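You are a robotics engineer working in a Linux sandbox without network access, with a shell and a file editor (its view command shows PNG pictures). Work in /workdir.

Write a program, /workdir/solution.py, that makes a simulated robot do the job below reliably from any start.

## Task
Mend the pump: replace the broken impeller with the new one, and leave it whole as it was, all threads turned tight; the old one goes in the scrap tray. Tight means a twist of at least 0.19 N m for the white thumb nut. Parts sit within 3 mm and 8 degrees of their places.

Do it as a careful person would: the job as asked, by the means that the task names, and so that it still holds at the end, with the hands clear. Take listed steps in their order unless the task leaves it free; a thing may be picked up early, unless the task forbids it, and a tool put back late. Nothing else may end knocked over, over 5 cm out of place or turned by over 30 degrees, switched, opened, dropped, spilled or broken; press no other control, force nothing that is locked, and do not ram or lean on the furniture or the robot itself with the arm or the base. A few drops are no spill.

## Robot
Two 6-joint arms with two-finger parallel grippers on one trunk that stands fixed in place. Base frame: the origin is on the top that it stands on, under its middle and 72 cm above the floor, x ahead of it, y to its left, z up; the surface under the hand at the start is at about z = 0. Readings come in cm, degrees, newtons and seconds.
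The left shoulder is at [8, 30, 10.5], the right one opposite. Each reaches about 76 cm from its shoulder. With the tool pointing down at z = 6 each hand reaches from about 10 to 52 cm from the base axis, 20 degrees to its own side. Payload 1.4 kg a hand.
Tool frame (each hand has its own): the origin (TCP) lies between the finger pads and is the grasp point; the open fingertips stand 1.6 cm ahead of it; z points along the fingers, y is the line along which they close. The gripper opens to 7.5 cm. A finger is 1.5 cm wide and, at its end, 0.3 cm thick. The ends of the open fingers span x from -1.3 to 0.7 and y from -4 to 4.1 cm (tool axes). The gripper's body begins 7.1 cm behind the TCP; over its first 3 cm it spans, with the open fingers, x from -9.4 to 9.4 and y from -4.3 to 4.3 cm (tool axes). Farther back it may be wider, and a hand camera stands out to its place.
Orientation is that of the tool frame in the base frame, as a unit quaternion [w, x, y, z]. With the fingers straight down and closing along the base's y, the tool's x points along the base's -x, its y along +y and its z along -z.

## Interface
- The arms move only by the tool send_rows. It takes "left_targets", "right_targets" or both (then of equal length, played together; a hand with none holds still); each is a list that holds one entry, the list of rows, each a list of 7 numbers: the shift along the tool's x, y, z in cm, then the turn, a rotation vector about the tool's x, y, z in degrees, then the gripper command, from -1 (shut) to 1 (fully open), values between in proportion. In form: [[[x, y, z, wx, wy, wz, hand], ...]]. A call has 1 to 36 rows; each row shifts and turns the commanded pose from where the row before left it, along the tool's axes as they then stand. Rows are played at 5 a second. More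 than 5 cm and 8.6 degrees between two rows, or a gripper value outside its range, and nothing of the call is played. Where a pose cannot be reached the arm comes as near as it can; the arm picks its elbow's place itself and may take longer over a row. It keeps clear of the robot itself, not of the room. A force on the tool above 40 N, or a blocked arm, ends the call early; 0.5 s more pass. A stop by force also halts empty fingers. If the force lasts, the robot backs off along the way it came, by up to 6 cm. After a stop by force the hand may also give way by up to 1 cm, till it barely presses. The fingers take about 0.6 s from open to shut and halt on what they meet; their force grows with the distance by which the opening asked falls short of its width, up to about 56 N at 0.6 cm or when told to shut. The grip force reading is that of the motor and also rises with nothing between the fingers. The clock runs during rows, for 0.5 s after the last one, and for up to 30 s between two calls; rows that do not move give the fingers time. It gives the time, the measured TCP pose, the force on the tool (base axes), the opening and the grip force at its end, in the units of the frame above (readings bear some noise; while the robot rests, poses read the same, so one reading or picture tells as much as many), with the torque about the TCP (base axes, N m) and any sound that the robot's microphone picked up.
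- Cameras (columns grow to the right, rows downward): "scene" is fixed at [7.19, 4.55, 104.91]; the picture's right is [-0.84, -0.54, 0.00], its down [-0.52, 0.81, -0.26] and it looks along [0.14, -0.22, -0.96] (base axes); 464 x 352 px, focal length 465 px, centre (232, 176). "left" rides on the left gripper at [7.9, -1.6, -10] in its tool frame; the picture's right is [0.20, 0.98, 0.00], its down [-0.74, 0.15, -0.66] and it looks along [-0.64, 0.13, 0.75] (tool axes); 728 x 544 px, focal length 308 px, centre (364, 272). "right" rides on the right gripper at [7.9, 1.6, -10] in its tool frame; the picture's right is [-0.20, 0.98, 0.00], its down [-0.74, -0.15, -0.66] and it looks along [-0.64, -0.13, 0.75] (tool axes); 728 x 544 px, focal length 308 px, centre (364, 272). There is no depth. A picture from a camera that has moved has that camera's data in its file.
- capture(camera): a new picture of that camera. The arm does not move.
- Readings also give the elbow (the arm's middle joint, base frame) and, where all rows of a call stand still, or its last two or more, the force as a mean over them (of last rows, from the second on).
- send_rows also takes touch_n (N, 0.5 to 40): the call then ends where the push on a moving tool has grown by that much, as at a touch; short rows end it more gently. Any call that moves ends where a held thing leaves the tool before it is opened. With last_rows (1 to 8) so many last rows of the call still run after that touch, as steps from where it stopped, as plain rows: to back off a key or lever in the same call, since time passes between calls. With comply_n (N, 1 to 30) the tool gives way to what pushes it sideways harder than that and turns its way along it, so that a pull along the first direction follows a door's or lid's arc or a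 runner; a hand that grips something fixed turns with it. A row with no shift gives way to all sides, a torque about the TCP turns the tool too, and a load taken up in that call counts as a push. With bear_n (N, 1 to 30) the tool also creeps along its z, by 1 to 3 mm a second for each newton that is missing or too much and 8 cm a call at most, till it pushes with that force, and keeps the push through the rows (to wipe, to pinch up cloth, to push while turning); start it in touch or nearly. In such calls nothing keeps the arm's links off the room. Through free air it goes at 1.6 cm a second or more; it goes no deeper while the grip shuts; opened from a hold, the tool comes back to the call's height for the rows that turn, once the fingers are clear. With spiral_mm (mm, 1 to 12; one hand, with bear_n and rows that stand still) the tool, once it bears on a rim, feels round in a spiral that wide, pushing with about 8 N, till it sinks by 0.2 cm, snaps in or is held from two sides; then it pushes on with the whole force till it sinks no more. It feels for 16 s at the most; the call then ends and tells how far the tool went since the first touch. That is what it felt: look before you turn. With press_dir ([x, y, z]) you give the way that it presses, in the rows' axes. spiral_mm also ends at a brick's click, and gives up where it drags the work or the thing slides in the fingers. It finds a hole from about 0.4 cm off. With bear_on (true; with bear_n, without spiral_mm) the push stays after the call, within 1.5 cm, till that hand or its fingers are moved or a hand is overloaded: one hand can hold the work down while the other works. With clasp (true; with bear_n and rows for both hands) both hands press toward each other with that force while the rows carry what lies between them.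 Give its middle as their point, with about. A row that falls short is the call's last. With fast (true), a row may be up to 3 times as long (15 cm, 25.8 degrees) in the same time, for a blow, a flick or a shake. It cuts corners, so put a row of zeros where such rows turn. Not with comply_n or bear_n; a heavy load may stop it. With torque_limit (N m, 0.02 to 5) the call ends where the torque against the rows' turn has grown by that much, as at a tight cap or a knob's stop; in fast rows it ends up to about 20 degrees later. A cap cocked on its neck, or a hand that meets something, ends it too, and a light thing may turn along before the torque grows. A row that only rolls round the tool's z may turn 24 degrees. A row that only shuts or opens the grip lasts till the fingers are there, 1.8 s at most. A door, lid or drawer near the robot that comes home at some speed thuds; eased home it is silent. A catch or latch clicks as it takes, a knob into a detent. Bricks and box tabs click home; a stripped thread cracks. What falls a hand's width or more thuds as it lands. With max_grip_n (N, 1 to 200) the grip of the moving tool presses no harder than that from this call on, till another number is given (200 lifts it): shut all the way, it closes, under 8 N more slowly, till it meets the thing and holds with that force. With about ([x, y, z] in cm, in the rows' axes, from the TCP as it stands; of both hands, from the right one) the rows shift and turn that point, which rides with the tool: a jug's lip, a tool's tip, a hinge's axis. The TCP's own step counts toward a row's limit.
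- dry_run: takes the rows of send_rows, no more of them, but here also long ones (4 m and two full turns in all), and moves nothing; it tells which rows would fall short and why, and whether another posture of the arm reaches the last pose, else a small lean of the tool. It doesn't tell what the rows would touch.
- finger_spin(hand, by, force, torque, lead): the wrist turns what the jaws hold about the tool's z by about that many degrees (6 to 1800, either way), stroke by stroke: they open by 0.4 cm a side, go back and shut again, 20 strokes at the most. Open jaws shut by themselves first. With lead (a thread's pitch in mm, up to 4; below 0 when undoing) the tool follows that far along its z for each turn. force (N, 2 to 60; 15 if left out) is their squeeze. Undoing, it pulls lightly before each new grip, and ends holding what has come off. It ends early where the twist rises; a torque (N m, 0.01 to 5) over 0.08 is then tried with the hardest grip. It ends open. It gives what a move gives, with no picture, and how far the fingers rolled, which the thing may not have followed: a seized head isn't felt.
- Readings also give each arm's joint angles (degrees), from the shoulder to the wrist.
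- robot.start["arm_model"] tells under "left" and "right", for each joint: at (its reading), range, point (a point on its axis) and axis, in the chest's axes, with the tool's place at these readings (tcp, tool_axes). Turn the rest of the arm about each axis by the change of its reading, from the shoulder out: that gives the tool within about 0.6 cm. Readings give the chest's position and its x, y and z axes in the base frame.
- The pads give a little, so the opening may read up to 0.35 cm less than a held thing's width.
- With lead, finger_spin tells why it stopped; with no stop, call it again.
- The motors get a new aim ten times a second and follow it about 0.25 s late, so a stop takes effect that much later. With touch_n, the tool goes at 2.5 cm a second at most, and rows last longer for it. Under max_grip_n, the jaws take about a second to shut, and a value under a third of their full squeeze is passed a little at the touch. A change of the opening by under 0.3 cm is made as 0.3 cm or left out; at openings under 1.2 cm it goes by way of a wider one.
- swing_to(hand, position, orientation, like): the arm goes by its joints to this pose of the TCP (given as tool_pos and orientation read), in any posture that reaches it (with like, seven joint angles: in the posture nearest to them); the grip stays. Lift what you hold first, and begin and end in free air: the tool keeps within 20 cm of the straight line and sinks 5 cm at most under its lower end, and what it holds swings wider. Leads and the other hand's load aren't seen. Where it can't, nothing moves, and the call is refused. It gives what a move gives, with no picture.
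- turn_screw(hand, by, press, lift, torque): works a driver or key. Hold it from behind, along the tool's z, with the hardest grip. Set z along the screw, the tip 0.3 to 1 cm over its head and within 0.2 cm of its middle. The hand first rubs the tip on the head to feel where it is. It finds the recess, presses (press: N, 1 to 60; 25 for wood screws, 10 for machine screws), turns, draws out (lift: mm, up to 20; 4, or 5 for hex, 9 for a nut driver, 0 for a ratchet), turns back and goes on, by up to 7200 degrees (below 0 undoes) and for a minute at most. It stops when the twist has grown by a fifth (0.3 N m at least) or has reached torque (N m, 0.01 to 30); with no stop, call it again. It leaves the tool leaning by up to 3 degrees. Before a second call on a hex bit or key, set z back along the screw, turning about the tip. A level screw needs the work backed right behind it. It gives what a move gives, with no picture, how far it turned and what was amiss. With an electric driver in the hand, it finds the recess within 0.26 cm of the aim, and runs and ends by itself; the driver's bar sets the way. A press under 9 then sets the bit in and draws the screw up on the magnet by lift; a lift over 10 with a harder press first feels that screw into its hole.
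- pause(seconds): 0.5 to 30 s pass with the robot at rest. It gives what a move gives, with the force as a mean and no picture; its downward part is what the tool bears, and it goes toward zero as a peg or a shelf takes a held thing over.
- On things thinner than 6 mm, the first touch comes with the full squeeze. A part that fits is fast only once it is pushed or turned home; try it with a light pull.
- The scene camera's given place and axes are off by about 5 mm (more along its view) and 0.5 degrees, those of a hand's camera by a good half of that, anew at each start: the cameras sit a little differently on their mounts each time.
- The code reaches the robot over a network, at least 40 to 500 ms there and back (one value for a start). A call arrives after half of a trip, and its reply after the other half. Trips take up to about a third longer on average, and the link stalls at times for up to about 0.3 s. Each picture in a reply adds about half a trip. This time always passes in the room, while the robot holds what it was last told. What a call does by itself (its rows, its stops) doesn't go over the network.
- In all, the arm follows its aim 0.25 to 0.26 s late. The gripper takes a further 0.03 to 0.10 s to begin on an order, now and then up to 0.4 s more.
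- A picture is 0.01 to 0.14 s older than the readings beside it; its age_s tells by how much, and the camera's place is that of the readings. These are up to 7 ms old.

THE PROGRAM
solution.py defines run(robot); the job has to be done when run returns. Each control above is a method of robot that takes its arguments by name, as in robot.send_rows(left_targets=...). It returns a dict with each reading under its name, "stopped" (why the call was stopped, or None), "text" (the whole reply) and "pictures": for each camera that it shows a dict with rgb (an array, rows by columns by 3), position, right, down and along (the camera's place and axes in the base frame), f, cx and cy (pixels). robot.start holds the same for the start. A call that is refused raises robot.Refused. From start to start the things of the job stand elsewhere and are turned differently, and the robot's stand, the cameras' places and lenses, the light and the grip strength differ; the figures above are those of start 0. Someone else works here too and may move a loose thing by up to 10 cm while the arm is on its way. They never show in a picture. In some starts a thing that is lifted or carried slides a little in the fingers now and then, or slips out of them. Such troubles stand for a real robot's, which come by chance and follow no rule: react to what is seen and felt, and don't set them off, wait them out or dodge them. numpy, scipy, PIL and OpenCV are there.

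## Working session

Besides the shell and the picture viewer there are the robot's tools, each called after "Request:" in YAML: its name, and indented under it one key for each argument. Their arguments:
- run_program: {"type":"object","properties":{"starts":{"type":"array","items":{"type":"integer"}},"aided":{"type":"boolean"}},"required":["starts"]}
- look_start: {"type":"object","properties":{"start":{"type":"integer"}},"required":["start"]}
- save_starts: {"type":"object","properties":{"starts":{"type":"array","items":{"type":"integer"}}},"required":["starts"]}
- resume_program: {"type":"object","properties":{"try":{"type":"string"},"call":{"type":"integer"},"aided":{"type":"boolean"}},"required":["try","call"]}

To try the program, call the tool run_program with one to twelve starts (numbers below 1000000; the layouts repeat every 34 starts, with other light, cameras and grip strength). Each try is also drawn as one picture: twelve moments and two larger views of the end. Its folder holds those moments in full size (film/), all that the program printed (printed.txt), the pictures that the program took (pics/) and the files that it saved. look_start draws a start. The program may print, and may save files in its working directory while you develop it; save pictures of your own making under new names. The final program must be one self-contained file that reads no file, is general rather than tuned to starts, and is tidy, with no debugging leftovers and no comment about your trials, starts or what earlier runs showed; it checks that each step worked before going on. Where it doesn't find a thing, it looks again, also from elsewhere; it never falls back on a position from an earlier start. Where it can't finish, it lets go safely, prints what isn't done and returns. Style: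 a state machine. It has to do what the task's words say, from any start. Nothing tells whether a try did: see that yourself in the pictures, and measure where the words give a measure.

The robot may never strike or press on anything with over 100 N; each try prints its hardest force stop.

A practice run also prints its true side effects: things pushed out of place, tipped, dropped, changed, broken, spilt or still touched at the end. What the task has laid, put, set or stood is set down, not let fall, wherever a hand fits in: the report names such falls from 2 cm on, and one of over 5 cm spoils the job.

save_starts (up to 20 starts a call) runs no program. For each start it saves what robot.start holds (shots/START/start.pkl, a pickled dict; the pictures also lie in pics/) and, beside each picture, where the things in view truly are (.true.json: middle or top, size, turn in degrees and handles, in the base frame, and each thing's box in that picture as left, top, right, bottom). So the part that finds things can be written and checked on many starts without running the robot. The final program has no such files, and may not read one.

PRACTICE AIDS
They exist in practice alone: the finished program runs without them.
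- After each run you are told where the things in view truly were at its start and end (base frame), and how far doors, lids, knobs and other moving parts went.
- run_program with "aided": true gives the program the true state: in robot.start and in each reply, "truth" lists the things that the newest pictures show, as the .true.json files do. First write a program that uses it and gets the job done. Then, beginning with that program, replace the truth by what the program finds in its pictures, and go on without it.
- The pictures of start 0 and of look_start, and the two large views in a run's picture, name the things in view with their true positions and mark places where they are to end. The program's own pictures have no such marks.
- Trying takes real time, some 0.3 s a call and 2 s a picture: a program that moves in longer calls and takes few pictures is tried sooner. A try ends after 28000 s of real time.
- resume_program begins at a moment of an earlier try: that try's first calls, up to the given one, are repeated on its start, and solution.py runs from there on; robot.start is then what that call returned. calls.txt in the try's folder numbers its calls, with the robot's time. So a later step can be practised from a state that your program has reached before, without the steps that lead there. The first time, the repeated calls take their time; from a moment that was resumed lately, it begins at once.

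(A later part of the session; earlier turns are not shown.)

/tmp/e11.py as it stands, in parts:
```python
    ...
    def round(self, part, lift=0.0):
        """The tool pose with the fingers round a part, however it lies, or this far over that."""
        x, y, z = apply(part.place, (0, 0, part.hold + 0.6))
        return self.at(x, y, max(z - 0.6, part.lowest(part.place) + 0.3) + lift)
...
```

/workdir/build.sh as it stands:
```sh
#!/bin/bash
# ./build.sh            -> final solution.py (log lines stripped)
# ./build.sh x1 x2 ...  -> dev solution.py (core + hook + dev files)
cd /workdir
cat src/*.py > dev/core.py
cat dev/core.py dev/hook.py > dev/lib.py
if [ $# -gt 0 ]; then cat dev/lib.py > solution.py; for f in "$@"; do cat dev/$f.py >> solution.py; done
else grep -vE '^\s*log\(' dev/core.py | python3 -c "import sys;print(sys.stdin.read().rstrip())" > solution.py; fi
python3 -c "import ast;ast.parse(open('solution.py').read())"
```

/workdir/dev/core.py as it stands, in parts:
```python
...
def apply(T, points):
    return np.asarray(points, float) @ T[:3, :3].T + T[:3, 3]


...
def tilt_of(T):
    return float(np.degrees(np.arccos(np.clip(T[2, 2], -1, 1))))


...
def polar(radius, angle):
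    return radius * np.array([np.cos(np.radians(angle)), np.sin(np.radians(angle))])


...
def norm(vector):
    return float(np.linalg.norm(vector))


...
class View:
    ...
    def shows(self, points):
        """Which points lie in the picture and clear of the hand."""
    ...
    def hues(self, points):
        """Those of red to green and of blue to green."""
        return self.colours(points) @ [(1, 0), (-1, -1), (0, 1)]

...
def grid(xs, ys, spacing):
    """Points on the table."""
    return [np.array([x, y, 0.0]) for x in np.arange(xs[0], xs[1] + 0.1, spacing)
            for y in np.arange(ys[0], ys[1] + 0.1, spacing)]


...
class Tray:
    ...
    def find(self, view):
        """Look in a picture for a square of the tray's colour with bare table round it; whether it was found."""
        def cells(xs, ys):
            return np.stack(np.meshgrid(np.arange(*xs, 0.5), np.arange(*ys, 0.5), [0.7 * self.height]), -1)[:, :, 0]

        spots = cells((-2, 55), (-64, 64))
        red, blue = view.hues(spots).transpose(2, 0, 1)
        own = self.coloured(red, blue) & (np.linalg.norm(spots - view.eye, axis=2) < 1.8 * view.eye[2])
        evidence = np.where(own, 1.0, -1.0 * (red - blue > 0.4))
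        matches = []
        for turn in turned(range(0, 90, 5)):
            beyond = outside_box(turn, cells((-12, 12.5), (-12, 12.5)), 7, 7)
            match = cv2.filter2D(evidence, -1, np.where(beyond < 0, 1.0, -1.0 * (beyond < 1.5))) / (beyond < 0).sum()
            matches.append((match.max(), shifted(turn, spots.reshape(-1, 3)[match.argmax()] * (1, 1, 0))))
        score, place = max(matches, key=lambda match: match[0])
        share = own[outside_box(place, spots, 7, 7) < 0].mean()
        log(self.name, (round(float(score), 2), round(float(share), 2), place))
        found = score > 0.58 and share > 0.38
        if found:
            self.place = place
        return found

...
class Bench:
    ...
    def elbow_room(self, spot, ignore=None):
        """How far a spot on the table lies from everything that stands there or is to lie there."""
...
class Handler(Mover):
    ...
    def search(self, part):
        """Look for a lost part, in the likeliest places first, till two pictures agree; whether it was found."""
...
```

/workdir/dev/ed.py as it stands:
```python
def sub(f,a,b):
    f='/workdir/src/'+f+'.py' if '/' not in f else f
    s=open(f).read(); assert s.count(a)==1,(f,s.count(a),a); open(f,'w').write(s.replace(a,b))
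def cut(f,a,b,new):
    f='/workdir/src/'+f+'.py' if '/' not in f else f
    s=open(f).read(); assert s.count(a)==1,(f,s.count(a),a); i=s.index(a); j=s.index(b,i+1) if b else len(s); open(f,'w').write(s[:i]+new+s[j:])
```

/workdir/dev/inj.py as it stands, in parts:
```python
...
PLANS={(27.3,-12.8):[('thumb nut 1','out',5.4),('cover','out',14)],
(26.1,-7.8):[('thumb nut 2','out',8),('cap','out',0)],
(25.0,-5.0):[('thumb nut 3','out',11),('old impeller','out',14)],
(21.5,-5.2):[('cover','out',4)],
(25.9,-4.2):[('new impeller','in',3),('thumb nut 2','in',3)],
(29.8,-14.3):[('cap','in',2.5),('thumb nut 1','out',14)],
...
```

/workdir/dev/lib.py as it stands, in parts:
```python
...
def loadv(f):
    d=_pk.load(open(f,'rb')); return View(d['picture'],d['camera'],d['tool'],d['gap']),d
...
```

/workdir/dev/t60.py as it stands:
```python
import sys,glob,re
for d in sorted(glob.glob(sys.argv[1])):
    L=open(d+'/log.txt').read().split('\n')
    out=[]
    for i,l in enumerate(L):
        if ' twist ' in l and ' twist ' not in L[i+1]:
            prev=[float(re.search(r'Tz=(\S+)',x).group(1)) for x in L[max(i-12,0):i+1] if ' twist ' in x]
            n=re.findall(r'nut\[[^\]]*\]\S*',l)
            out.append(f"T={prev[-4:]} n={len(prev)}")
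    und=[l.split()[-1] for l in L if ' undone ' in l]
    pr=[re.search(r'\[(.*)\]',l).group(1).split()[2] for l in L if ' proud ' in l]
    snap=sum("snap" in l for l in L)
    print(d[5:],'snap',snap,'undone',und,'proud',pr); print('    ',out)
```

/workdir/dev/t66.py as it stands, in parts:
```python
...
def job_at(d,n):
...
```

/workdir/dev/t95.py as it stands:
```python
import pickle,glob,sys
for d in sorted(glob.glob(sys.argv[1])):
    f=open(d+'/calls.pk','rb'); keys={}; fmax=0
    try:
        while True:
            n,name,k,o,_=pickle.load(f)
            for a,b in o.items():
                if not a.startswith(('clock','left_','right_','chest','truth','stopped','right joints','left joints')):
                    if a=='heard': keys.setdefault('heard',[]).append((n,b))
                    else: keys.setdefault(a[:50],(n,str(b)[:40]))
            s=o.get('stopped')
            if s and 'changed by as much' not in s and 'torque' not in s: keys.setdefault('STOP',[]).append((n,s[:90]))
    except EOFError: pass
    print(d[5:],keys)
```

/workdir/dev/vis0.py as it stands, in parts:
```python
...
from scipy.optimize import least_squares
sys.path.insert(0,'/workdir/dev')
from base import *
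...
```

Request:
run_program:
  starts: [3062,3068,3077,3086,3090,3091,3060,3072,3076,3079,3085,3093]
  aided: false

```text
start 3062: the program ran to its end; ended at 1291 s after 530 calls; force stops 0; side effects: none; picture: runs/040_start3062/film.png
truly, at the start (base frame, cm): drain pump body middle [14.9, 2.3, 5.2], turned -85.0 degrees; new impeller middle [23.6, 34.0, 1.9], turned -91.0 degrees; grey pump cover middle [16.0, 2.4, 10.0], turned -85.0 degrees; orange shaft cap middle [14.9, 2.3, 10.3], turned -85.0 degrees; white thumb nut middle [20.3, 2.7, 9.2], turned -85.0 degrees; white thumb nut middle [11.8, 6.7, 9.2], turned -85.0 degrees; white thumb nut middle [12.6, -2.6, 9.2], turned -85.0 degrees; scrap tray top [25.0, -21.9, 0.4], turned -102.0 degrees; scrap tray middle [25.0, -21.9, 1.3], turned -102.0 degrees; blue spares tray middle [23.6, 34.0, 0.6], turned -91.0 degrees; pump leaflet middle [57.6, 4.4, 13.3], turned -99.0 degrees
truly, at the end (base frame, cm): drain pump body middle [14.9, 2.3, 5.2], turned -86.0 degrees; grey pump cover middle [15.9, 2.4, 10.0], turned -85.0 degrees; orange shaft cap middle [14.9, 2.3, 10.3], turned -86.0 degrees; white thumb nut middle [20.2, 2.8, 9.2], turned -123.0 degrees; white thumb nut middle [11.8, 6.8, 9.2], turned -113.0 degrees; white thumb nut middle [12.5, -2.5, 9.2], turned 14.0 degrees; broken impeller middle [24.6, -21.7, 1.9], turned -74.0 degrees; scrap tray top [25.0, -21.9, 0.4], turned -102.0 degrees; blue spares tray middle [23.6, 34.0, 0.6], turned -91.0 degrees; scrap tray middle [25.0, -21.9, 1.3], turned -102.0 degrees
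The wrist reads 0.46 N m on thumb nut 1.
The wrist reads 0.42 N m on thumb nut 2.
The wrist reads 0.42 N m on thumb nut 3.
The pump is mended.

start 3068: the program ran to its end; ended at 1161 s after 475 calls; force stops 0; side effects: none; picture: runs/040_start3068/film.png
truly, at the start (base frame, cm): drain pump body middle [24.1, 19.6, 5.2], turned -26.0 degrees; new impeller middle [25.7, 44.4, 1.9], turned -100.0 degrees; grey pump cover middle [24.6, 20.6, 10.0], turned -26.0 degrees; orange shaft cap middle [24.1, 19.6, 10.3], turned -26.0 degrees; white thumb nut middle [26.5, 24.4, 9.2], turned -26.0 degrees; white thumb nut middle [18.7, 19.2, 9.2], turned -26.0 degrees; white thumb nut middle [27.2, 15.1, 9.2], turned -26.0 degrees; scrap tray top [23.9, -9.6, 0.4], turned -118.0 degrees; pump leaflet middle [59.7, 16.6, 13.3], turned -86.0 degrees; blue spares tray middle [25.7, 44.4, 0.6], turned -100.0 degrees; scrap tray middle [23.9, -9.6, 1.3], turned -118.0 degrees
truly, at the end (base frame, cm): drain pump body middle [23.5, 19.9, 5.2], turned -26.0 degrees; grey pump cover middle [24.1, 20.9, 10.0], turned -26.0 degrees; orange shaft cap middle [23.5, 19.9, 10.3], turned -30.0 degrees; white thumb nut middle [25.9, 24.8, 9.2], turned -47.0 degrees; white thumb nut middle [18.1, 19.5, 9.2], turned -45.0 degrees; white thumb nut middle [26.5, 15.4, 9.2], turned -57.0 degrees; broken impeller middle [24.3, -9.5, 1.9], turned -61.0 degrees; scrap tray top [23.9, -9.6, 0.4], turned -118.0 degrees; blue spares tray middle [25.7, 44.4, 0.6], turned -100.0 degrees; scrap tray middle [23.9, -9.6, 1.3], turned -118.0 degrees; pump leaflet middle [59.7, 16.6, 13.3], turned -86.0 degrees
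fit_cap: the cap is not where it was
The wrist reads 0.41 N m on thumb nut 1.
The wrist reads 0.49 N m on thumb nut 2.
The wrist reads 0.48 N m on thumb nut 3.
The pump is mended.

start 3077: the program ran to its end; ended at 1080 s after 449 calls; force stops 0; side effects: none; picture: runs/040_start3077/film.png
truly, at the start (base frame, cm): drain pump body middle [35.1, 18.8, 5.2], turned -113.0 degrees; new impeller middle [25.7, 44.4, 1.9], turned -78.0 degrees; grey pump cover middle [36.1, 18.4, 10.0], turned -113.0 degrees; orange shaft cap middle [35.1, 18.8, 10.3], turned -113.0 degrees; white thumb nut middle [40.0, 16.7, 9.2], turned -113.0 degrees; white thumb nut middle [34.4, 24.2, 9.2], turned -113.0 degrees; white thumb nut middle [30.7, 15.6, 9.2], turned -113.0 degrees; scrap tray top [25.8, -9.8, 0.4], turned -115.0 degrees; blue spares tray middle [25.7, 44.4, 0.6], turned -78.0 degrees; pump leaflet middle [59.4, 13.9, 13.3], turned -94.0 degrees; scrap tray middle [25.8, -9.8, 1.3], turned -115.0 degrees
truly, at the end (base frame, cm): drain pump body middle [35.1, 19.0, 5.2], turned -114.0 degrees; grey pump cover middle [36.1, 18.5, 10.0], turned -114.0 degrees; white thumb nut middle [40.1, 16.8, 9.2], turned -133.0 degrees; white thumb nut middle [34.5, 24.3, 9.2], turned -156.0 degrees; white thumb nut middle [30.8, 15.8, 9.2], turned -154.0 degrees; broken impeller middle [25.6, -9.3, 1.9], turned -157.0 degrees; scrap tray top [25.8, -9.8, 0.4], turned -115.0 degrees; blue spares tray middle [25.7, 44.4, 0.6], turned -78.0 degrees; scrap tray middle [25.8, -9.8, 1.3], turned -115.0 degrees; pump leaflet middle [59.4, 13.9, 13.3], turned -94.0 degrees
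The wrist reads 0.42 N m on thumb nut 1.
The wrist reads 0.42 N m on thumb nut 2.
The wrist reads 0.43 N m on thumb nut 3.
The pump is mended.

start 3086: the program ran to its end; ended at 1427 s after 524 calls; force stops 0; side effects: none; picture: runs/040_start3086/film.png
truly, at the start (base frame, cm): drain pump body middle [15.5, 14.2, 5.2], turned -154.0 degrees; new impeller middle [20.1, 37.7, 1.9], turned -89.0 degrees; grey pump cover middle [16.0, 13.3, 10.0], turned -154.0 degrees; orange shaft cap middle [15.5, 14.2, 10.3], turned -154.0 degrees; white thumb nut middle [17.9, 9.4, 9.2], turned -154.0 degrees; white thumb nut middle [18.5, 18.7, 9.2], turned -154.0 degrees; white thumb nut middle [10.2, 14.6, 9.2], turned -154.0 degrees; scrap tray top [18.9, -16.9, 0.4], turned -89.0 degrees; pump leaflet middle [52.7, 10.4, 13.3], turned -89.0 degrees; blue spares tray middle [20.1, 37.7, 0.6], turned -89.0 degrees; scrap tray middle [18.9, -16.9, 1.3], turned -89.0 degrees
truly, at the end (base frame, cm): drain pump body middle [15.7, 14.6, 5.2], turned -154.0 degrees; grey pump cover middle [16.1, 13.5, 10.0], turned -154.0 degrees; orange shaft cap middle [15.7, 14.6, 10.3], turned -155.0 degrees; white thumb nut middle [18.0, 9.7, 9.2], turned 103.0 degrees; white thumb nut middle [18.7, 19.1, 9.2], turned -21.0 degrees; white thumb nut middle [10.3, 15.0, 9.2], turned -173.0 degrees; broken impeller middle [18.8, -16.3, 1.9], turned -175.0 degrees; scrap tray top [18.9, -16.9, 0.4], turned -89.0 degrees; blue spares tray middle [20.1, 37.7, 0.6], turned -89.0 degrees; scrap tray middle [18.9, -16.9, 1.3], turned -89.0 degrees; pump leaflet middle [52.7, 10.4, 13.3], turned -89.0 degrees
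The wrist reads 0.45 N m on thumb nut 1.
The wrist reads 0.41 N m on thumb nut 2.
The wrist reads 0.46 N m on thumb nut 3.
The pump is mended.

start 3090: the program ran to its end; ended at 1184 s after 497 calls; force stops 0; side effects: none; picture: runs/040_start3090/film.png
truly, at the start (base frame, cm): drain pump body middle [30.4, 18.2, 5.2], turned -27.0 degrees; grey pump cover middle [30.9, 19.2, 10.0], turned -27.0 degrees; orange shaft cap middle [30.4, 18.2, 10.3], turned -27.0 degrees; white thumb nut middle [32.9, 23.0, 9.2], turned -27.0 degrees; white thumb nut middle [25.0, 18.0, 9.2], turned -27.0 degrees; white thumb nut middle [33.3, 13.7, 9.2], turned -27.0 degrees; scrap tray top [24.4, -9.6, 0.4], turned -88.0 degrees; pump leaflet middle [57.4, 14.1, 13.3], turned -92.0 degrees; blue spares tray middle [23.7, 43.4, 0.6], turned -85.0 degrees; scrap tray middle [24.4, -9.6, 1.3], turned -88.0 degrees
truly, at the end (base frame, cm): drain pump body middle [29.7, 18.6, 5.2], turned -27.0 degrees; grey pump cover middle [30.2, 19.6, 10.0], turned -27.0 degrees; orange shaft cap middle [29.7, 18.6, 10.3], turned 17.0 degrees; white thumb nut middle [32.2, 23.4, 9.2], turned -70.0 degrees; white thumb nut middle [24.3, 18.3, 9.2], turned -55.0 degrees; white thumb nut middle [32.6, 14.1, 9.2], turned -58.0 degrees; broken impeller middle [24.8, -8.9, 1.9], turned -55.0 degrees; scrap tray top [24.4, -9.6, 0.4], turned -88.0 degrees; blue spares tray middle [23.7, 43.4, 0.6], turned -85.0 degrees; scrap tray middle [24.4, -9.6, 1.3], turned -88.0 degrees; pump leaflet middle [57.4, 14.1, 13.3], turned -92.0 degrees
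take_off_cap: the cap slipped out of the fingers
scrap_old_impeller: the scrap tray is not where it was
The wrist reads 0.45 N m on thumb nut 1.
The wrist reads 0.47 N m on thumb nut 2.
The wrist reads 0.41 N m on thumb nut 3.
The pump is mended.

start 3091: the program ran to its end; ended at 1172 s after 481 calls; force stops 0; side effects: none; picture: runs/040_start3091/film.png
truly, at the start (base frame, cm): drain pump body middle [25.9, -4.2, 5.2], turned -88.0 degrees; new impeller middle [25.2, 23.3, 1.9], turned -77.0 degrees; grey pump cover middle [27.0, -4.1, 10.0], turned -88.0 degrees; orange shaft cap middle [25.9, -4.2, 10.3], turned -88.0 degrees; white thumb nut middle [31.3, -4.0, 9.2], turned -88.0 degrees; white thumb nut middle [23.1, 0.4, 9.2], turned -88.0 degrees; white thumb nut middle [23.4, -8.9, 9.2], turned -88.0 degrees; broken impeller middle [25.9, -4.2, 8.0], turned -88.0 degrees; scrap tray top [24.1, -28.2, 0.4], turned -73.0 degrees; blue spares tray middle [25.2, 23.3, 0.6], turned -77.0 degrees; scrap tray middle [24.1, -28.2, 1.3], turned -73.0 degrees; pump leaflet middle [58.4, -5.2, 13.3], turned -85.0 degrees
truly, at the end (base frame, cm): drain pump body middle [25.7, -4.0, 5.2], turned -87.0 degrees; new impeller middle [25.7, -4.1, 8.0], turned -88.0 degrees; grey pump cover middle [26.8, -4.1, 10.0], turned -87.0 degrees; orange shaft cap middle [25.7, -4.0, 10.3], turned -88.0 degrees; white thumb nut middle [31.1, -3.8, 9.2], turned -133.0 degrees; white thumb nut middle [22.8, 0.5, 9.2], turned -137.0 degrees; white thumb nut middle [23.3, -8.9, 9.2], turned -105.0 degrees; broken impeller middle [24.0, -28.0, 1.9], turned -74.0 degrees; scrap tray top [24.1, -28.2, 0.4], turned -73.0 degrees; scrap tray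 middle [24.1, -28.2, 1.3], turned -73.0 degrees; blue spares tray middle [25.2, 23.3, 0.6], turned -77.0 degrees
The wrist reads 0.41 N m on thumb nut 1.
The wrist reads 0.42 N m on thumb nut 2.
The wrist reads 0.41 N m on thumb nut 3.
The pump is mended.

start 3060: the program ran to its end; ended at 1144 s after 449 calls; force stops 0; side effects: none; picture: runs/040_start3060/film.png
truly, at the start (base frame, cm): drain pump body middle [21.7, -16.0, 5.2], turned -35.0 degrees; new impeller middle [24.2, 13.2, 1.9], turned -74.0 degrees; grey pump cover middle [22.3, -15.1, 10.0], turned -35.0 degrees; orange shaft cap middle [21.7, -16.0, 10.3], turned -35.0 degrees; white thumb nut middle [24.8, -11.6, 9.2], turned -35.0 degrees; white thumb nut middle [16.3, -15.5, 9.2], turned -35.0 degrees; white thumb nut middle [23.9, -20.9, 9.2], turned -35.0 degrees; scrap tray top [22.7, -38.0, 0.4], turned -75.0 degrees; scrap tray middle [22.7, -38.0, 1.3], turned -75.0 degrees; pump leaflet middle [58.2, -14.3, 13.3], turned -92.0 degrees; blue spares tray middle [24.2, 13.2, 0.6], turned -74.0 degrees
truly, at the end (base frame, cm): drain pump body middle [21.4, -16.0, 5.2], turned -36.0 degrees; grey pump cover middle [22.0, -15.1, 10.0], turned -36.0 degrees; orange shaft cap middle [21.4, -16.0, 10.3], turned -36.0 degrees; white thumb nut middle [24.6, -11.6, 9.2], turned -75.0 degrees; white thumb nut middle [16.0, -15.4, 9.2], turned 25.0 degrees; white thumb nut middle [23.6, -20.9, 9.2], turned -68.0 degrees; broken impeller middle [23.0, -37.8, 1.9], turned -41.0 degrees; scrap tray top [22.7, -38.0, 0.4], turned -75.0 degrees; scrap tray middle [22.7, -38.0, 1.3], turned -75.0 degrees; blue spares tray middle [24.2, 13.2, 0.6], turned -74.0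 degrees; pump leaflet middle [58.2, -14.3, 13.3], turned -92.0 degrees
The wrist reads 0.41 N m on thumb nut 1.
The wrist reads 0.45 N m on thumb nut 2.
The wrist reads 0.42 N m on thumb nut 3.
The pump is mended.

start 3072: the program ran to its end; ended at 1110 s after 454 calls; force stops 0; side effects: none; picture: runs/040_start3072/film.png
truly, at the start (base frame, cm): drain pump body middle [32.4, -14.6, 5.2], turned -112.0 degrees; new impeller middle [24.9, 13.6, 1.9], turned -84.0 degrees; grey pump cover middle [33.4, -15.0, 10.0], turned -112.0 degrees; white thumb nut middle [37.4, -16.7, 9.2], turned -112.0 degrees; white thumb nut middle [31.6, -9.3, 9.2], turned -112.0 degrees; white thumb nut middle [28.1, -17.9, 9.2], turned -112.0 degrees; scrap tray top [25.0, -41.9, 0.4], turned -79.0 degrees; blue spares tray middle [24.9, 13.6, 0.6], turned -84.0 degrees; pump leaflet middle [56.5, -14.6, 13.3], turned -84.0 degrees; scrap tray middle [25.0, -41.9, 1.3], turned -79.0 degrees
truly, at the end (base frame, cm): drain pump body middle [32.2, -14.5, 5.2], turned -112.0 degrees; grey pump cover middle [33.1, -15.0, 10.0], turned -112.0 degrees; white thumb nut middle [37.2, -16.5, 9.2], turned -43.0 degrees; white thumb nut middle [31.4, -9.2, 9.2], turned -56.0 degrees; white thumb nut middle [27.9, -17.8, 9.2], turned -149.0 degrees; broken impeller middle [25.5, -40.8, 1.9], turned -173.0 degrees; scrap tray top [25.0, -41.9, 0.4], turned -79.0 degrees; scrap tray middle [25.0, -41.9, 1.3], turned -79.0 degrees; blue spares tray middle [24.9, 13.6, 0.6], turned -84.0 degrees; pump leaflet middle [56.5, -14.6, 13.3], turned -84.0 degrees
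The wrist reads 0.43 N m on thumb nut 1.
The wrist reads 0.42 N m on thumb nut 2.
The wrist reads 0.43 N m on thumb nut 3.
The pump is mended.

start 3076: the program ran to its end; ended at 1200 s after 455 calls; force stops 0; side effects: none; picture: runs/040_start3076/film.png
truly, at the start (base frame, cm): drain pump body middle [30.2, -11.6, 5.2], turned -125.0 degrees; new impeller middle [25.5, 13.7, 1.9], turned -91.0 degrees; grey pump cover middle [31.1, -12.3, 10.0], turned -125.0 degrees; orange shaft cap middle [30.2, -11.6, 10.3], turned -125.0 degrees; white thumb nut middle [34.7, -14.7, 9.2], turned -125.0 degrees; white thumb nut middle [30.7, -6.3, 9.2], turned -125.0 degrees; white thumb nut middle [25.4, -13.9, 9.2], turned -125.0 degrees; scrap tray top [22.6, -40.6, 0.4], turned -100.0 degrees; blue spares tray middle [25.5, 13.7, 0.6], turned -91.0 degrees; pump leaflet middle [57.0, -14.8, 13.3], turned -101.0 degrees; scrap tray middle [22.6, -40.6, 1.3], turned -100.0 degrees
truly, at the end (base frame, cm): drain pump body middle [30.2, -11.7, 5.2], turned -125.0 degrees; grey pump cover middle [31.0, -12.4, 10.0], turned -125.0 degrees; orange shaft cap middle [30.2, -11.7, 10.3], turned -125.0 degrees; white thumb nut middle [34.6, -14.8, 9.2], turned -157.0 degrees; white thumb nut middle [30.7, -6.3, 9.2], turned -148.0 degrees; white thumb nut middle [25.3, -14.0, 9.2], turned -143.0 degrees; broken impeller middle [22.7, -42.0, 1.9], turned -157.0 degrees; scrap tray middle [22.6, -40.6, 1.3], turned -100.0 degrees; blue spares tray middle [25.5, 13.7, 0.6], turned -91.0 degrees; pump leaflet middle [57.0, -14.8, 13.3], turned -101.0 degrees
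The wrist reads 0.44 N m on thumb nut 1.
The wrist reads 0.43 N m on thumb nut 2.
The wrist reads 0.41 N m on thumb nut 3.
The pump is mended.

start 3079: the program ran to its end; ended at 1250 s after 487 calls; force stops 0; side effects: none; picture: runs/040_start3079/film.png
truly, at the start (base frame, cm): drain pump body middle [22.6, -17.3, 5.2], turned -24.0 degrees; new impeller middle [24.4, 14.2, 1.9], turned -105.0 degrees; grey pump cover middle [23.0, -16.3, 10.0], turned -24.0 degrees; orange shaft cap middle [22.6, -17.3, 10.3], turned -24.0 degrees; white thumb nut middle [24.7, -12.4, 9.2], turned -24.0 degrees; white thumb nut middle [17.2, -17.9, 9.2], turned -24.0 degrees; white thumb nut middle [25.8, -21.7, 9.2], turned -24.0 degrees; scrap tray top [22.3, -40.5, 0.4], turned -90.0 degrees; blue spares tray middle [24.4, 14.2, 0.6], turned -105.0 degrees; scrap tray middle [22.3, -40.5, 1.3], turned -90.0 degrees; pump leaflet middle [58.3, -11.9, 13.3], turned -95.0 degrees
truly, at the end (base frame, cm): drain pump body middle [22.4, -17.4, 5.2], turned -24.0 degrees; grey pump cover middle [22.9, -16.4, 10.0], turned -24.0 degrees; orange shaft cap middle [22.4, -17.4, 10.3], turned -25.0 degrees; white thumb nut middle [24.6, -12.4, 9.2], turned -45.0 degrees; white thumb nut middle [17.1, -18.0, 9.2], turned 17.0 degrees; white thumb nut middle [25.6, -21.7, 9.2], turned -51.0 degrees; broken impeller middle [23.1, -39.2, 1.9], turned -49.0 degrees; scrap tray top [22.3, -40.5, 0.4], turned -90.0 degrees; scrap tray middle [22.3, -40.5, 1.3], turned -90.0 degrees; blue spares tray middle [24.4, 14.2, 0.6], turned -105.0 degrees; pump leaflet middle [58.3, -11.9, 13.3], turned -95.0 degrees
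scrap_old_impeller: the old impeller slipped out of the fingers
fit_cover: the cover has slid in the fingers
The wrist reads 0.43 N m on thumb nut 1.
The wrist reads 0.43 N m on thumb nut 2.
The wrist reads 0.43 N m on thumb nut 3.
The pump is mended.

start 3085: the program ran to its end; ended at 1363 s after 488 calls; force stops 0; side effects: none; picture: runs/040_start3085/film.png
truly, at the start (base frame, cm): drain pump body middle [27.3, -12.8, 5.2], turned -90.0 degrees; new impeller middle [24.1, 13.9, 1.9], turned -106.0 degrees; grey pump cover middle [28.4, -12.8, 10.0], turned -90.0 degrees; orange shaft cap middle [27.3, -12.8, 10.3], turned -90.0 degrees; white thumb nut middle [32.7, -12.8, 9.2], turned -90.0 degrees; white thumb nut middle [24.6, -8.1, 9.2], turned -90.0 degrees; white thumb nut middle [24.7, -17.5, 9.2], turned -90.0 degrees; blue spares tray middle [24.1, 13.9, 0.6], turned -106.0 degrees; scrap tray middle [22.3, -40.5, 1.3], turned -60.0 degrees; pump leaflet middle [59.7, -13.1, 13.3], turned -94.0 degrees
truly, at the end (base frame, cm): drain pump body middle [26.8, -12.8, 5.2], turned -88.0 degrees; grey pump cover middle [27.9, -12.7, 10.0], turned -88.0 degrees; orange shaft cap middle [26.8, -12.8, 10.3], turned -88.0 degrees; white thumb nut middle [32.2, -12.6, 9.2], turned -117.0 degrees; white thumb nut middle [24.0, -8.3, 9.2], turned -118.0 degrees; white thumb nut middle [24.3, -17.6, 9.2], turned -114.0 degrees; broken impeller middle [22.2, -40.0, 1.9], turned -118.0 degrees; scrap tray top [22.3, -40.5, 0.4], turned -60.0 degrees; scrap tray middle [22.3, -40.5, 1.3], turned -60.0 degrees; blue spares tray middle [24.1, 13.9, 0.6], turned -106.0 degrees; pump leaflet middle [59.7, -13.1, 13.3], turned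 -94.0 degrees
fit_cap: the cap is not where it was
The wrist reads 0.46 N m on thumb nut 1.
The wrist reads 0.41 N m on thumb nut 2.
The wrist reads 0.45 N m on thumb nut 3.
The pump is mended.

start 3093: the program ran to its end; ended at 1188 s after 486 calls; force stops 0; side effects: none; picture: runs/040_start3093/film.png
truly, at the start (base frame, cm): drain pump body middle [35.8, -16.1, 5.2], turned -84.0 degrees; new impeller middle [23.3, 13.3, 1.9], turned -94.0 degrees; grey pump cover middle [36.9, -16.0, 10.0], turned -84.0 degrees; orange shaft cap middle [35.8, -16.1, 10.3], turned -84.0 degrees; white thumb nut middle [41.1, -15.6, 9.2], turned -84.0 degrees; white thumb nut middle [32.6, -11.7, 9.2], turned -84.0 degrees; white thumb nut middle [33.5, -21.0, 9.2], turned -84.0 degrees; blue spares tray middle [23.3, 13.3, 0.6], turned -94.0 degrees; pump leaflet middle [56.5, -13.6, 13.3], turned -95.0 degrees; scrap tray middle [23.1, -39.4, 1.3], turned -125.0 degrees
truly, at the end (base frame, cm): drain pump body middle [35.7, -16.1, 5.2], turned -84.0 degrees; new impeller middle [35.7, -16.1, 8.0], turned -143.0 degrees; grey pump cover middle [36.9, -16.0, 10.0], turned -84.0 degrees; orange shaft cap middle [35.7, -16.1, 10.3], turned -84.0 degrees; white thumb nut middle [41.1, -15.5, 9.2], turned -51.0 degrees; white thumb nut middle [32.5, -11.7, 9.2], turned -122.0 degrees; white thumb nut middle [33.5, -21.0, 9.2], turned -134.0 degrees; broken impeller middle [22.4, -39.0, 1.9], turned -99.0 degrees; scrap tray top [23.1, -39.4, 0.4], turned -125.0 degrees; scrap tray middle [23.1, -39.4, 1.3], turned -125.0 degrees; blue spares tray middle [23.3, 13.3, 0.6], turned -94.0 degrees; pump leaflet middle [56.5, -13.6, 13.3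], turned -95.0 degrees
The wrist reads 0.45 N m on thumb nut 1.
The wrist reads 0.42 N m on thumb nut 2.
The wrist reads 0.43 N m on thumb nut 3.
The pump is mended.
```

```bash
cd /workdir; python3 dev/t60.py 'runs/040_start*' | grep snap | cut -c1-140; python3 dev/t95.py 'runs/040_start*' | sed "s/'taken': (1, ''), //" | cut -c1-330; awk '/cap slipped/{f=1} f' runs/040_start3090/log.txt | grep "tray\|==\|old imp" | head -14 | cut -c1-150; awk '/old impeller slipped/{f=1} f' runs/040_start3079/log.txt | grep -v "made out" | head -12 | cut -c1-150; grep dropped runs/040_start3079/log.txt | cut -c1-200
```

```text
040_start3060 snap 1 undone ['0', '0', '0'] proud ['0.01', '-0.01', '-0.01', '-0.05', '-0.03', '0.02']
040_start3062 snap 1 undone ['0', '0', '0'] proud ['-0.04', '-0.01', '-0.', '-0.03', '-0.01', '-0.08']
040_start3068 snap 1 undone ['0', '0', '5'] proud ['-0.01', '-0.', '-0.04', '-0.04', '-0.07', '-0.04']
040_start3072 snap 1 undone ['0', '0', '0'] proud ['0.04', '0.02', '-0.', '0.05', '0.05', '0.06']
040_start3076 snap 1 undone ['0', '9', '0'] proud ['0.02', '0.01', '0.', '0.02', '0.05', '0.']
040_start3077 snap 1 undone ['0', '0', '0'] proud ['0.01', '0.', '-0.02', '-0.05', '-0.02', '-0.03']
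040_start3079 snap 1 undone ['0', '0', '6'] proud ['-0.01', '-0.02', '-0.', '0.01', '-0.04', '-0.02']
040_start3085 snap 1 undone ['0', '0', '0'] proud ['-0.', '0.04', '-0.01', '-0.02', '-0.03', '-0.02']
040_start3086 snap 1 undone ['0', '0', '0'] proud ['0.04', '-0.01', '0.01', '-0.07', '-0.', '-0.03']
040_start3090 snap 1 undone ['0', '0', '0'] proud ['0.07', '0.', '-0.02', '-0.07', '-0.01', '-0.04']
040_start3091 snap 1 undone ['0', '0', '0'] proud ['0.06', '0.03', '-0.', '0.01', '0.04', '0.04']
040_start3093 snap 1 undone ['0', '3', '0'] proud ['0.02', '0.02', '0.', '-0.06', '-0.05', '-0.']
040_start3060 {'heard': [(142, 'pop'), (219, 'snap')]}
040_start3062 {'heard': [(158, 'pop'), (260, 'snap')], 'the left tool went since the first touch': (342, '[0.19, 0.12, -0.33]')}
040_start3068 {'heard': [(162, 'pop'), (256, 'snap')]}
040_start3072 {'heard': [(141, 'pop'), (230, 'snap')]}
040_start3076 {'heard': [(135, 'pop'), (232, 'snap')]}
040_start3077 {'heard': [(137, 'pop'), (221, 'snap')]}
040_start3079 {'heard': [(139, 'pop'), (250, 'snap')], 'STOP': [(157, 'stopped in row 7 (right hand): the held thing left the tool; the commanded pose is now the')]}
040_start3085 {'heard': [(155, 'pop'), (258, 'snap')], 'the right tool went since the first touch': (380, '[0.04, 0.05, -0.34]')}
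040_start3086 {'heard': [(144, 'pop'), (224, 'snap')], 'the left tool went since the first touch': (196, '[0.03, 0.01, -0.03]'), 'left hand out of reach, approached as far as the a': (481, 'row 6 (row 6: the arm would meet the rob')}
040_start3090 {'heard': [(148, 'pop'), (151, 'thud'), (272, 'snap')], 'STOP': [(151, 'stopped in row 9 (left hand): the held thing left the tool; the commanded pose is now the ')]}
040_start3091 {'heard': [(166, 'pop'), (248, 'snap')], 'the right tool went since the first touch': (373, '[-0.04, 0.12, -0.32]')}
040_start3093 {'heard': [(178, 'pop'), (254, 'snap')]}
== back_off #151 t=439.0
== put_in_order #152 t=440.0
== take_off_cap #159 t=458.1
== scrap_old_impeller #159 t=458.1
  #172 scrap tray (0.57, 0.77, array([[  0.97,  -0.26,   0.  ,  25.  ],
scrap_old_impeller: the scrap tray is not where it was
== back_off #172 t=481.7
== survey #173 t=484.6
  #174 scrap tray (0.56, 0.57, array([[ 1. ,  0. ,  0. , 23.5],
  #174 spares tray (1.2, 0.82, array([[ 1.  , -0.09,  0.  , 23.  ],
  #178 scrap tray (0.56, 0.57, array([[ 1. ,  0. ,  0. , 23.5],
  #181 scrap tray (0.95, 0.9, array([[ 1.  , -0.09,  0.  , 24.  ],
== get_ready #181 t=502.1
== put_in_order #189 t=521.0
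scrap_old_impeller: the old impeller slipped out of the fingers
== back_off #157 t=487.2
== put_in_order #159 t=489.7
  #162 see search 0.76 n=115 (22.79 -17.35 6.55 | -0.5 0.2 -23.9) | 
  #164 see search 0.79 n=67 (20.04 -16.17 10.13 | 75.9 84.6 -50.9) | 
  #166 see search 0.72 n=110 (23.02 -17.17 6.57 | 0.2 0.2 -23.9) | 
  #169 see pump 0.90 n=217 (22.77 -17.34 0.06 | -0.0 0.2 -24.2) | 
  #171 see pump 0.82 n=203 (22.67 -17.32 0.11 | 0.2 0.5 -23.9) | 
  #174 t=529.2 shut (22.71 -17.19 8.21 | 0.2 0.2 37.1) lag=[ 0.04  0.   -0.01] F=[-0.6 -1.4 -0.2] Tz=-0.05 gap=1.59   | 
  #175 t=531.0 drawn (22.78 -17.18 8.85 | 0.1 0.0 37.1) lag=[-0.07 -0.    0.06] F=[-1.5 -1.3 -2.4] Tz=-0.02 gap=1.59   | 
  #177 see load 0.73 n=85 (22.95 -17.21 13.02 | 0.1 -0.3 -23.9) | 
  #177   firm (0.54, 0.53, array([ 0.12,  0.07, -0.2 ,  0.02,  0.03,  0.  ]))
  #157 t=487.2 dropped (22.70 -17.32 12.63 | 0.5 -0.8 37.0) lag=[-0.  0. -0.] F=[-0.3 -1.1 -0.2] Tz=0.01 gap=0.0 stopped in row 7 (right hand): the held thing left the tool; the comma  | 
```

```bash
cd /workdir && grep -n "#47[6-9] \|#48[0-9] " runs/040_start3086/log.txt | cut -c1-200 | head -14; cat > dev/t97.py <<'E'
from t66 import *
def share(B,v,place,low):
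    part=B.old
    table = np.array([s for s in grid((2, 50), (-56, 56), 4) if B.elbow_room(s[:2]) > 0.5]); table = table[v.shows(table)]
    if len(table)<3: return 9
    plain = np.percentile(v.hues(table) @ (1, -1), 75)
    face = np.array([v.camera[:3, :2] @ polar(s * 2.5, a) for s in (0.4, 0.7) for a in range(0, 360, 20)])
    return np.mean(v.hues(apply(place, part.outline.middle) + face) @ (1, -1)-plain>low)
R=[]
fs=sorted(glob.glob('runs/03[2-9]_start*/v*_old_impeller.pkl')+glob.glob('runs/040_start*/v*_old_impeller.pkl'))+glob.glob('runs/040_start3079/v16*_search.pkl')+glob.glob('runs/038_start459/v2[4-9]*_search.pkl')
for f in fs:
    v,d=loadv(f)
    if d['P'] is None: continue
    n=int(re.search(r'/v(\d+)_',f)[1]); B=job_at(f.rsplit('/',1)[0],n).bench
    R.append((round(share(B,v,d['P'],-0.16),2),round(share(B,v,d['P'],-0.3),2),f[5:-4],round(tilt_of(d['P'])),round(d['P'][2,3],1)))
for r in sorted(R,key=lambda r:r[1])[:28]: print(*r)
E
timeout 500 python3 dev/t97.py; ls runs/040_start3090/pics | sed -n '1,400p' | grep "^17[0-9]"
```

```text
374:  #476 sunk (array([-0.02, -0.05,  0.73, -0.12, -0.41,  0.47]), array([-0.4,  0. ,  8.5]))
375:  #477 t=1268.0 press (10.51 14.69 9.86 | -2.9 -4.2 -14.2) lag=[ 0.24  0.05 -0.19] F=[-0.2 -0.5 10. ] Tz=0.0 gap=2.38   | 
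376:  #477 height 0.73
377:  #478 t=1285.1 press (10.69 14.87 9.66 | -5.9 -0.5 -13.8) lag=[ 0.06 -0.13 -0.29] F=[-8.1 -5.3  6.5] Tz=0.02 gap=2.42  {'the left tool went since the first touch': [0.07, 0.25, -0.18]} | 
378:  #478 height 0.53
379:  #480 t=1287.9 righted (10.48 14.86 9.57 | -3.4 -4.4 -15.1) lag=[ 0.   -0.01 -0.11] F=[0.3 1.7 8.2] Tz=-0.07 gap=2.37   | 
380:  #480 height 0.45
381:  #481 t=1290.0 started (10.49 15.05 9.42 | -5.0 0.5 -74.6) lag=[ 0.  0. -0.] F=[-1.3  2.8  8.2] Tz=0.06 gap=2.37  {'left hand out of reach, approached as far as the arm can': "row 6 (row 6: the a
382:  #482 t=1291.6 pull (10.46 15.00 9.63 | -4.9 0.5 -76.6) lag=[0.03 0.06 0.24] F=[-2.4  1.6 -5.1] Tz=0.06 gap=2.35   | 
383:  #483 t=1293.1 pull (10.45 14.99 9.66 | -4.6 0.5 -76.9) lag=[0.04 0.06 0.45] F=[ -0.8   0.4 -14.1] Tz=0.0 gap=2.35   | 
384:  #486 see pump 0.66 n=356 (16.07 14.55 0.03 | -0.4 0.3 -152.9) | 
385:  #488 t=1304.0 stroke (10.76 15.16 9.50 | 0.6 -0.4 -154.7) lag=[-0.04 -0.28 -0.  ] F=[-2.5  0.7  6. ] Tz=0.02 gap=2.34   | 
0.0 0.0 038_start459/v254_old_impeller 113 10.5
0.0 0.0 038_start459/v257_old_impeller 112 10.4
0.0 0.0 038_start459/v298_search 130 8.9
0.0 0.0 038_start459/v266_search 132 10.8
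0.0 0.0 038_start459/v284_search 131 9.6
0.0 0.0 038_start459/v251_search 105 10.2
0.0 0.0 038_start459/v268_search 114 10.6
0.0 0.0 038_start459/v286_search 118 10.6
0.0 0.0 038_start459/v249_search 130 9.5
0.0 0.03 038_start459/v289_old_impeller 111 10.4
0.08 0.11 038_start469/v241_old_impeller 1 0.3
0.14 0.19 038_start469/v243_old_impeller 0 0.3
0.11 0.22 038_start469/v253_old_impeller 1 0.4
0.36 0.36 038_start459/v307_old_impeller 146 10.9
0.44 0.58 032_start475/v175_old_impeller 1 6.5
0.58 0.61 038_start459/v237_old_impeller 136 8.5
0.56 0.61 038_start459/v271_old_impeller 137 8.1
0.58 0.64 038_start450/v191_old_impeller 29 8.3
0.61 0.67 038_start475/v204_old_impeller 127 2.3
0.72 0.75 032_start475/v173_old_impeller 0 6.5
0.69 0.81 032_start450/v186_old_impeller 37 8.1
0.81 0.81 038_start443/v197_old_impeller 1 0.1
0.75 0.81 038_start470/v198_old_impeller 154 4.4
0.75 0.81 038_start470/v216_old_impeller 1 -0.1
0.78 0.81 039_start2068/v190_old_impeller 0 0.3
0.81 0.81 040_start3076/v160_old_impeller 1 0.3
0.42 0.81 040_start3079/v164_search 85 10.1
0.83 0.83 032_start443/v198_old_impeller 1 0.1
170_left.json
170_left.png
174_left.json
174_left.png
176_left.json
176_left.png
```

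```bash
cd /workdir && python3 - <<'E'
import cv2,glob,numpy as np
a=cv2.imread('runs/040_start3090/pics/170_left.png'); s=sorted(glob.glob('runs/040_start3090/pics/*scene.png')); print(s)
b=cv2.resize(cv2.imread(s[-3] if len(s)>2 else s[-1]),(717,544))
cv2.imwrite('/tmp/m.png',cv2.resize(np.hstack([a,b]),None,fx=0.8,fy=0.8))
E
grep -h "scrap tray (" runs/0{37,39,40}_start*/log.txt | sed 's/.*#\([0-9]*\) scrap tray (\([0-9.]*\), \([0-9.]*\).*/\1 \2 \3/' | awk '$1>60{print $2"/"$3}' | sort -n | head -12 | tr '\n' ' '
```

```text
['runs/040_start3090/pics/000_scene.png', 'runs/040_start3090/pics/001_scene.png', 'runs/040_start3090/pics/004_scene.png', 'runs/040_start3090/pics/006_scene.png', 'runs/040_start3090/pics/008_scene.png', 'runs/040_start3090/pics/011_scene.png', 'runs/040_start3090/pics/209_scene.png', 'runs/040_start3090/pics/213_scene.png', 'runs/040_start3090/pics/216_scene.png']
0.56/0.57 0.56/0.57 0.57/0.77 0.63/0.8 0.65/0.78 0.66/0.79 0.66/0.79 0.67/0.83 0.69/0.79 0.72/0.82 0.73/0.75 0.74/0.7 
```

View /tmp/m.png

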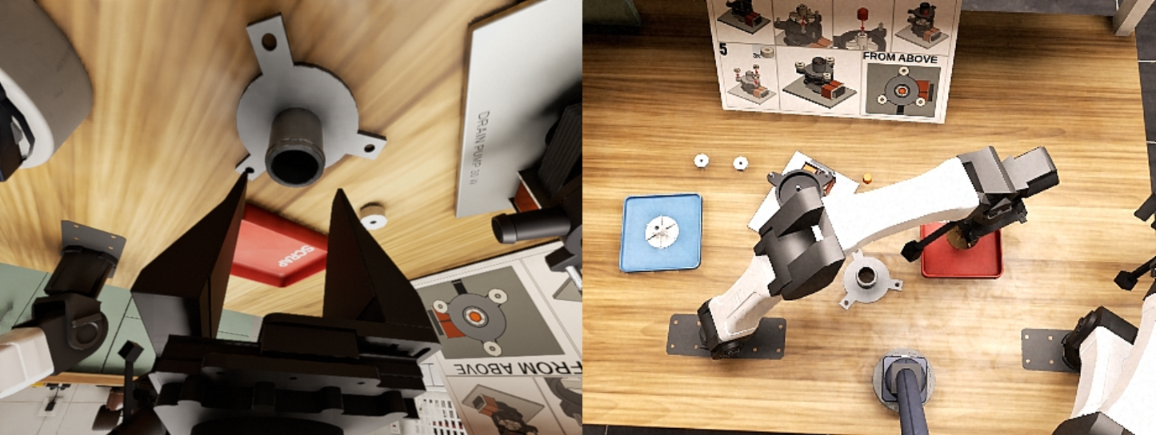

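```bash
cd /workdir && python3 - <<'E'
import sys; sys.path.insert(0,'/workdir/dev')
from ed import *
sub('e_bench',"        found = score > 0.58 and share > 0.38\n","""        expected = self.place is not None and norm((place - self.place)[:2, 3]) < 2 and share > 0.65
        found = score > (0.48 if expected else 0.58) and share > 0.38
""")
E
cat dev/inj.py
```

```text
# practice only: open the fingers on purpose while carrying, to exercise the recovery
_travel=Mover.travel; _INJ={}
def _plan(w):
    s=w.arm.robot.start; p=next(t for t in s['truth'] if 'body' in t['name'])['centre']
    key=min(PLANS,key=lambda k:norm(np.array(k)-p[:2])); _INJ['todo']=list(PLANS[key]); print('plan',key,_INJ['todo'])
def _inj_travel(self,target,rest=4):
    if 'todo' not in _INJ: _plan(self)
    p=self.load
    if p:
        inward=norm((target@p.held-self.bench.pump)[:2,3])<6.5
        outward=norm((self.arm.tool@p.held-self.bench.pump)[:2,3])<6.5
        for item in _INJ['todo']:
            name,way,dist=item
            if name==p.name and (inward if way=='in' else outward and not inward):
                _INJ['todo'].remove(item); path=self.best_route(target)
                k=int(np.argmin([abs(norm((t@p.held-self.bench.pump)[:2,3])-dist) for t in path]))
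                self.arm.go(path[0],1,*path[1:k+1],p.width+1.0,1,0.0,2,shift=3.0,turn=14)
                print('DROP',item,f6(self.grip)); self.check_grip()
    return _travel(self,target,rest)
Mover.travel=_inj_travel
PLANS={(27.3,-12.8):[('thumb nut 1','out',5.4),('cover','out',14)],
(26.1,-7.8):[('thumb nut 2','out',8),('cap','out',0)],
(25.0,-5.0):[('thumb nut 3','out',11),('old impeller','out',14)],
(21.5,-5.2):[('cover','out',4)],
(25.9,-4.2):[('new impeller','in',3),('thumb nut 2','in',3)],
(29.8,-14.3):[('cap','in',2.5),('thumb nut 1','out',14)],
(20.9,-7.8):[('cover','in',9),('thumb nut 3','out',7)],
(24.1,19.6):[('old impeller','out',6),('thumb nut 1','out',9)],
(35.1,18.8):[('cap','out',6),('new impeller','in',9)],
(18.2,-6.4):[('thumb nut 1','out',12),('thumb nut 2','out',12),('cap','out',12)],
(27.0,-11.5):[('cover','out',0),('cap','in',9)],
(35.8,-16.1):[('old impeller','out',0),('thumb nut 3','in',8)]}
```

```bash
cd /workdir && python3 - <<'E'
import sys; sys.path.insert(0,'/workdir/dev')
from ed import *
sub('/workdir/dev/inj.py',"    key=min(PLANS,key=lambda k:norm(np.array(k)-p[:2])); _INJ['todo']=list(PLANS[key]); print('plan',key,_INJ['todo'])",
"""    key=min(PLANS,key=lambda k:norm(np.array(k)-p[:2])); _INJ['todo']=list(PLANS[key])
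    if norm(np.array(key)-p[:2])>0.4:
        g=np.random.default_rng(int(abs(p[0]*100+p[1]*10)))
        opts=[(n,w) for n in ('thumb nut 1','thumb nut 2','thumb nut 3','cover','cap') for w in ('out','in')]+[('old impeller','out'),('new impeller','in')]*2
        _INJ['todo']=[(*opts[k],int(g.choice([0,3,6,9,12,16]))) for k in g.choice(len(opts),2,replace=False)]
    print('plan',_INJ['todo'])""")
E
./build.sh inj xa; cp -r src old/src_run041
```

```text
(no output)
```

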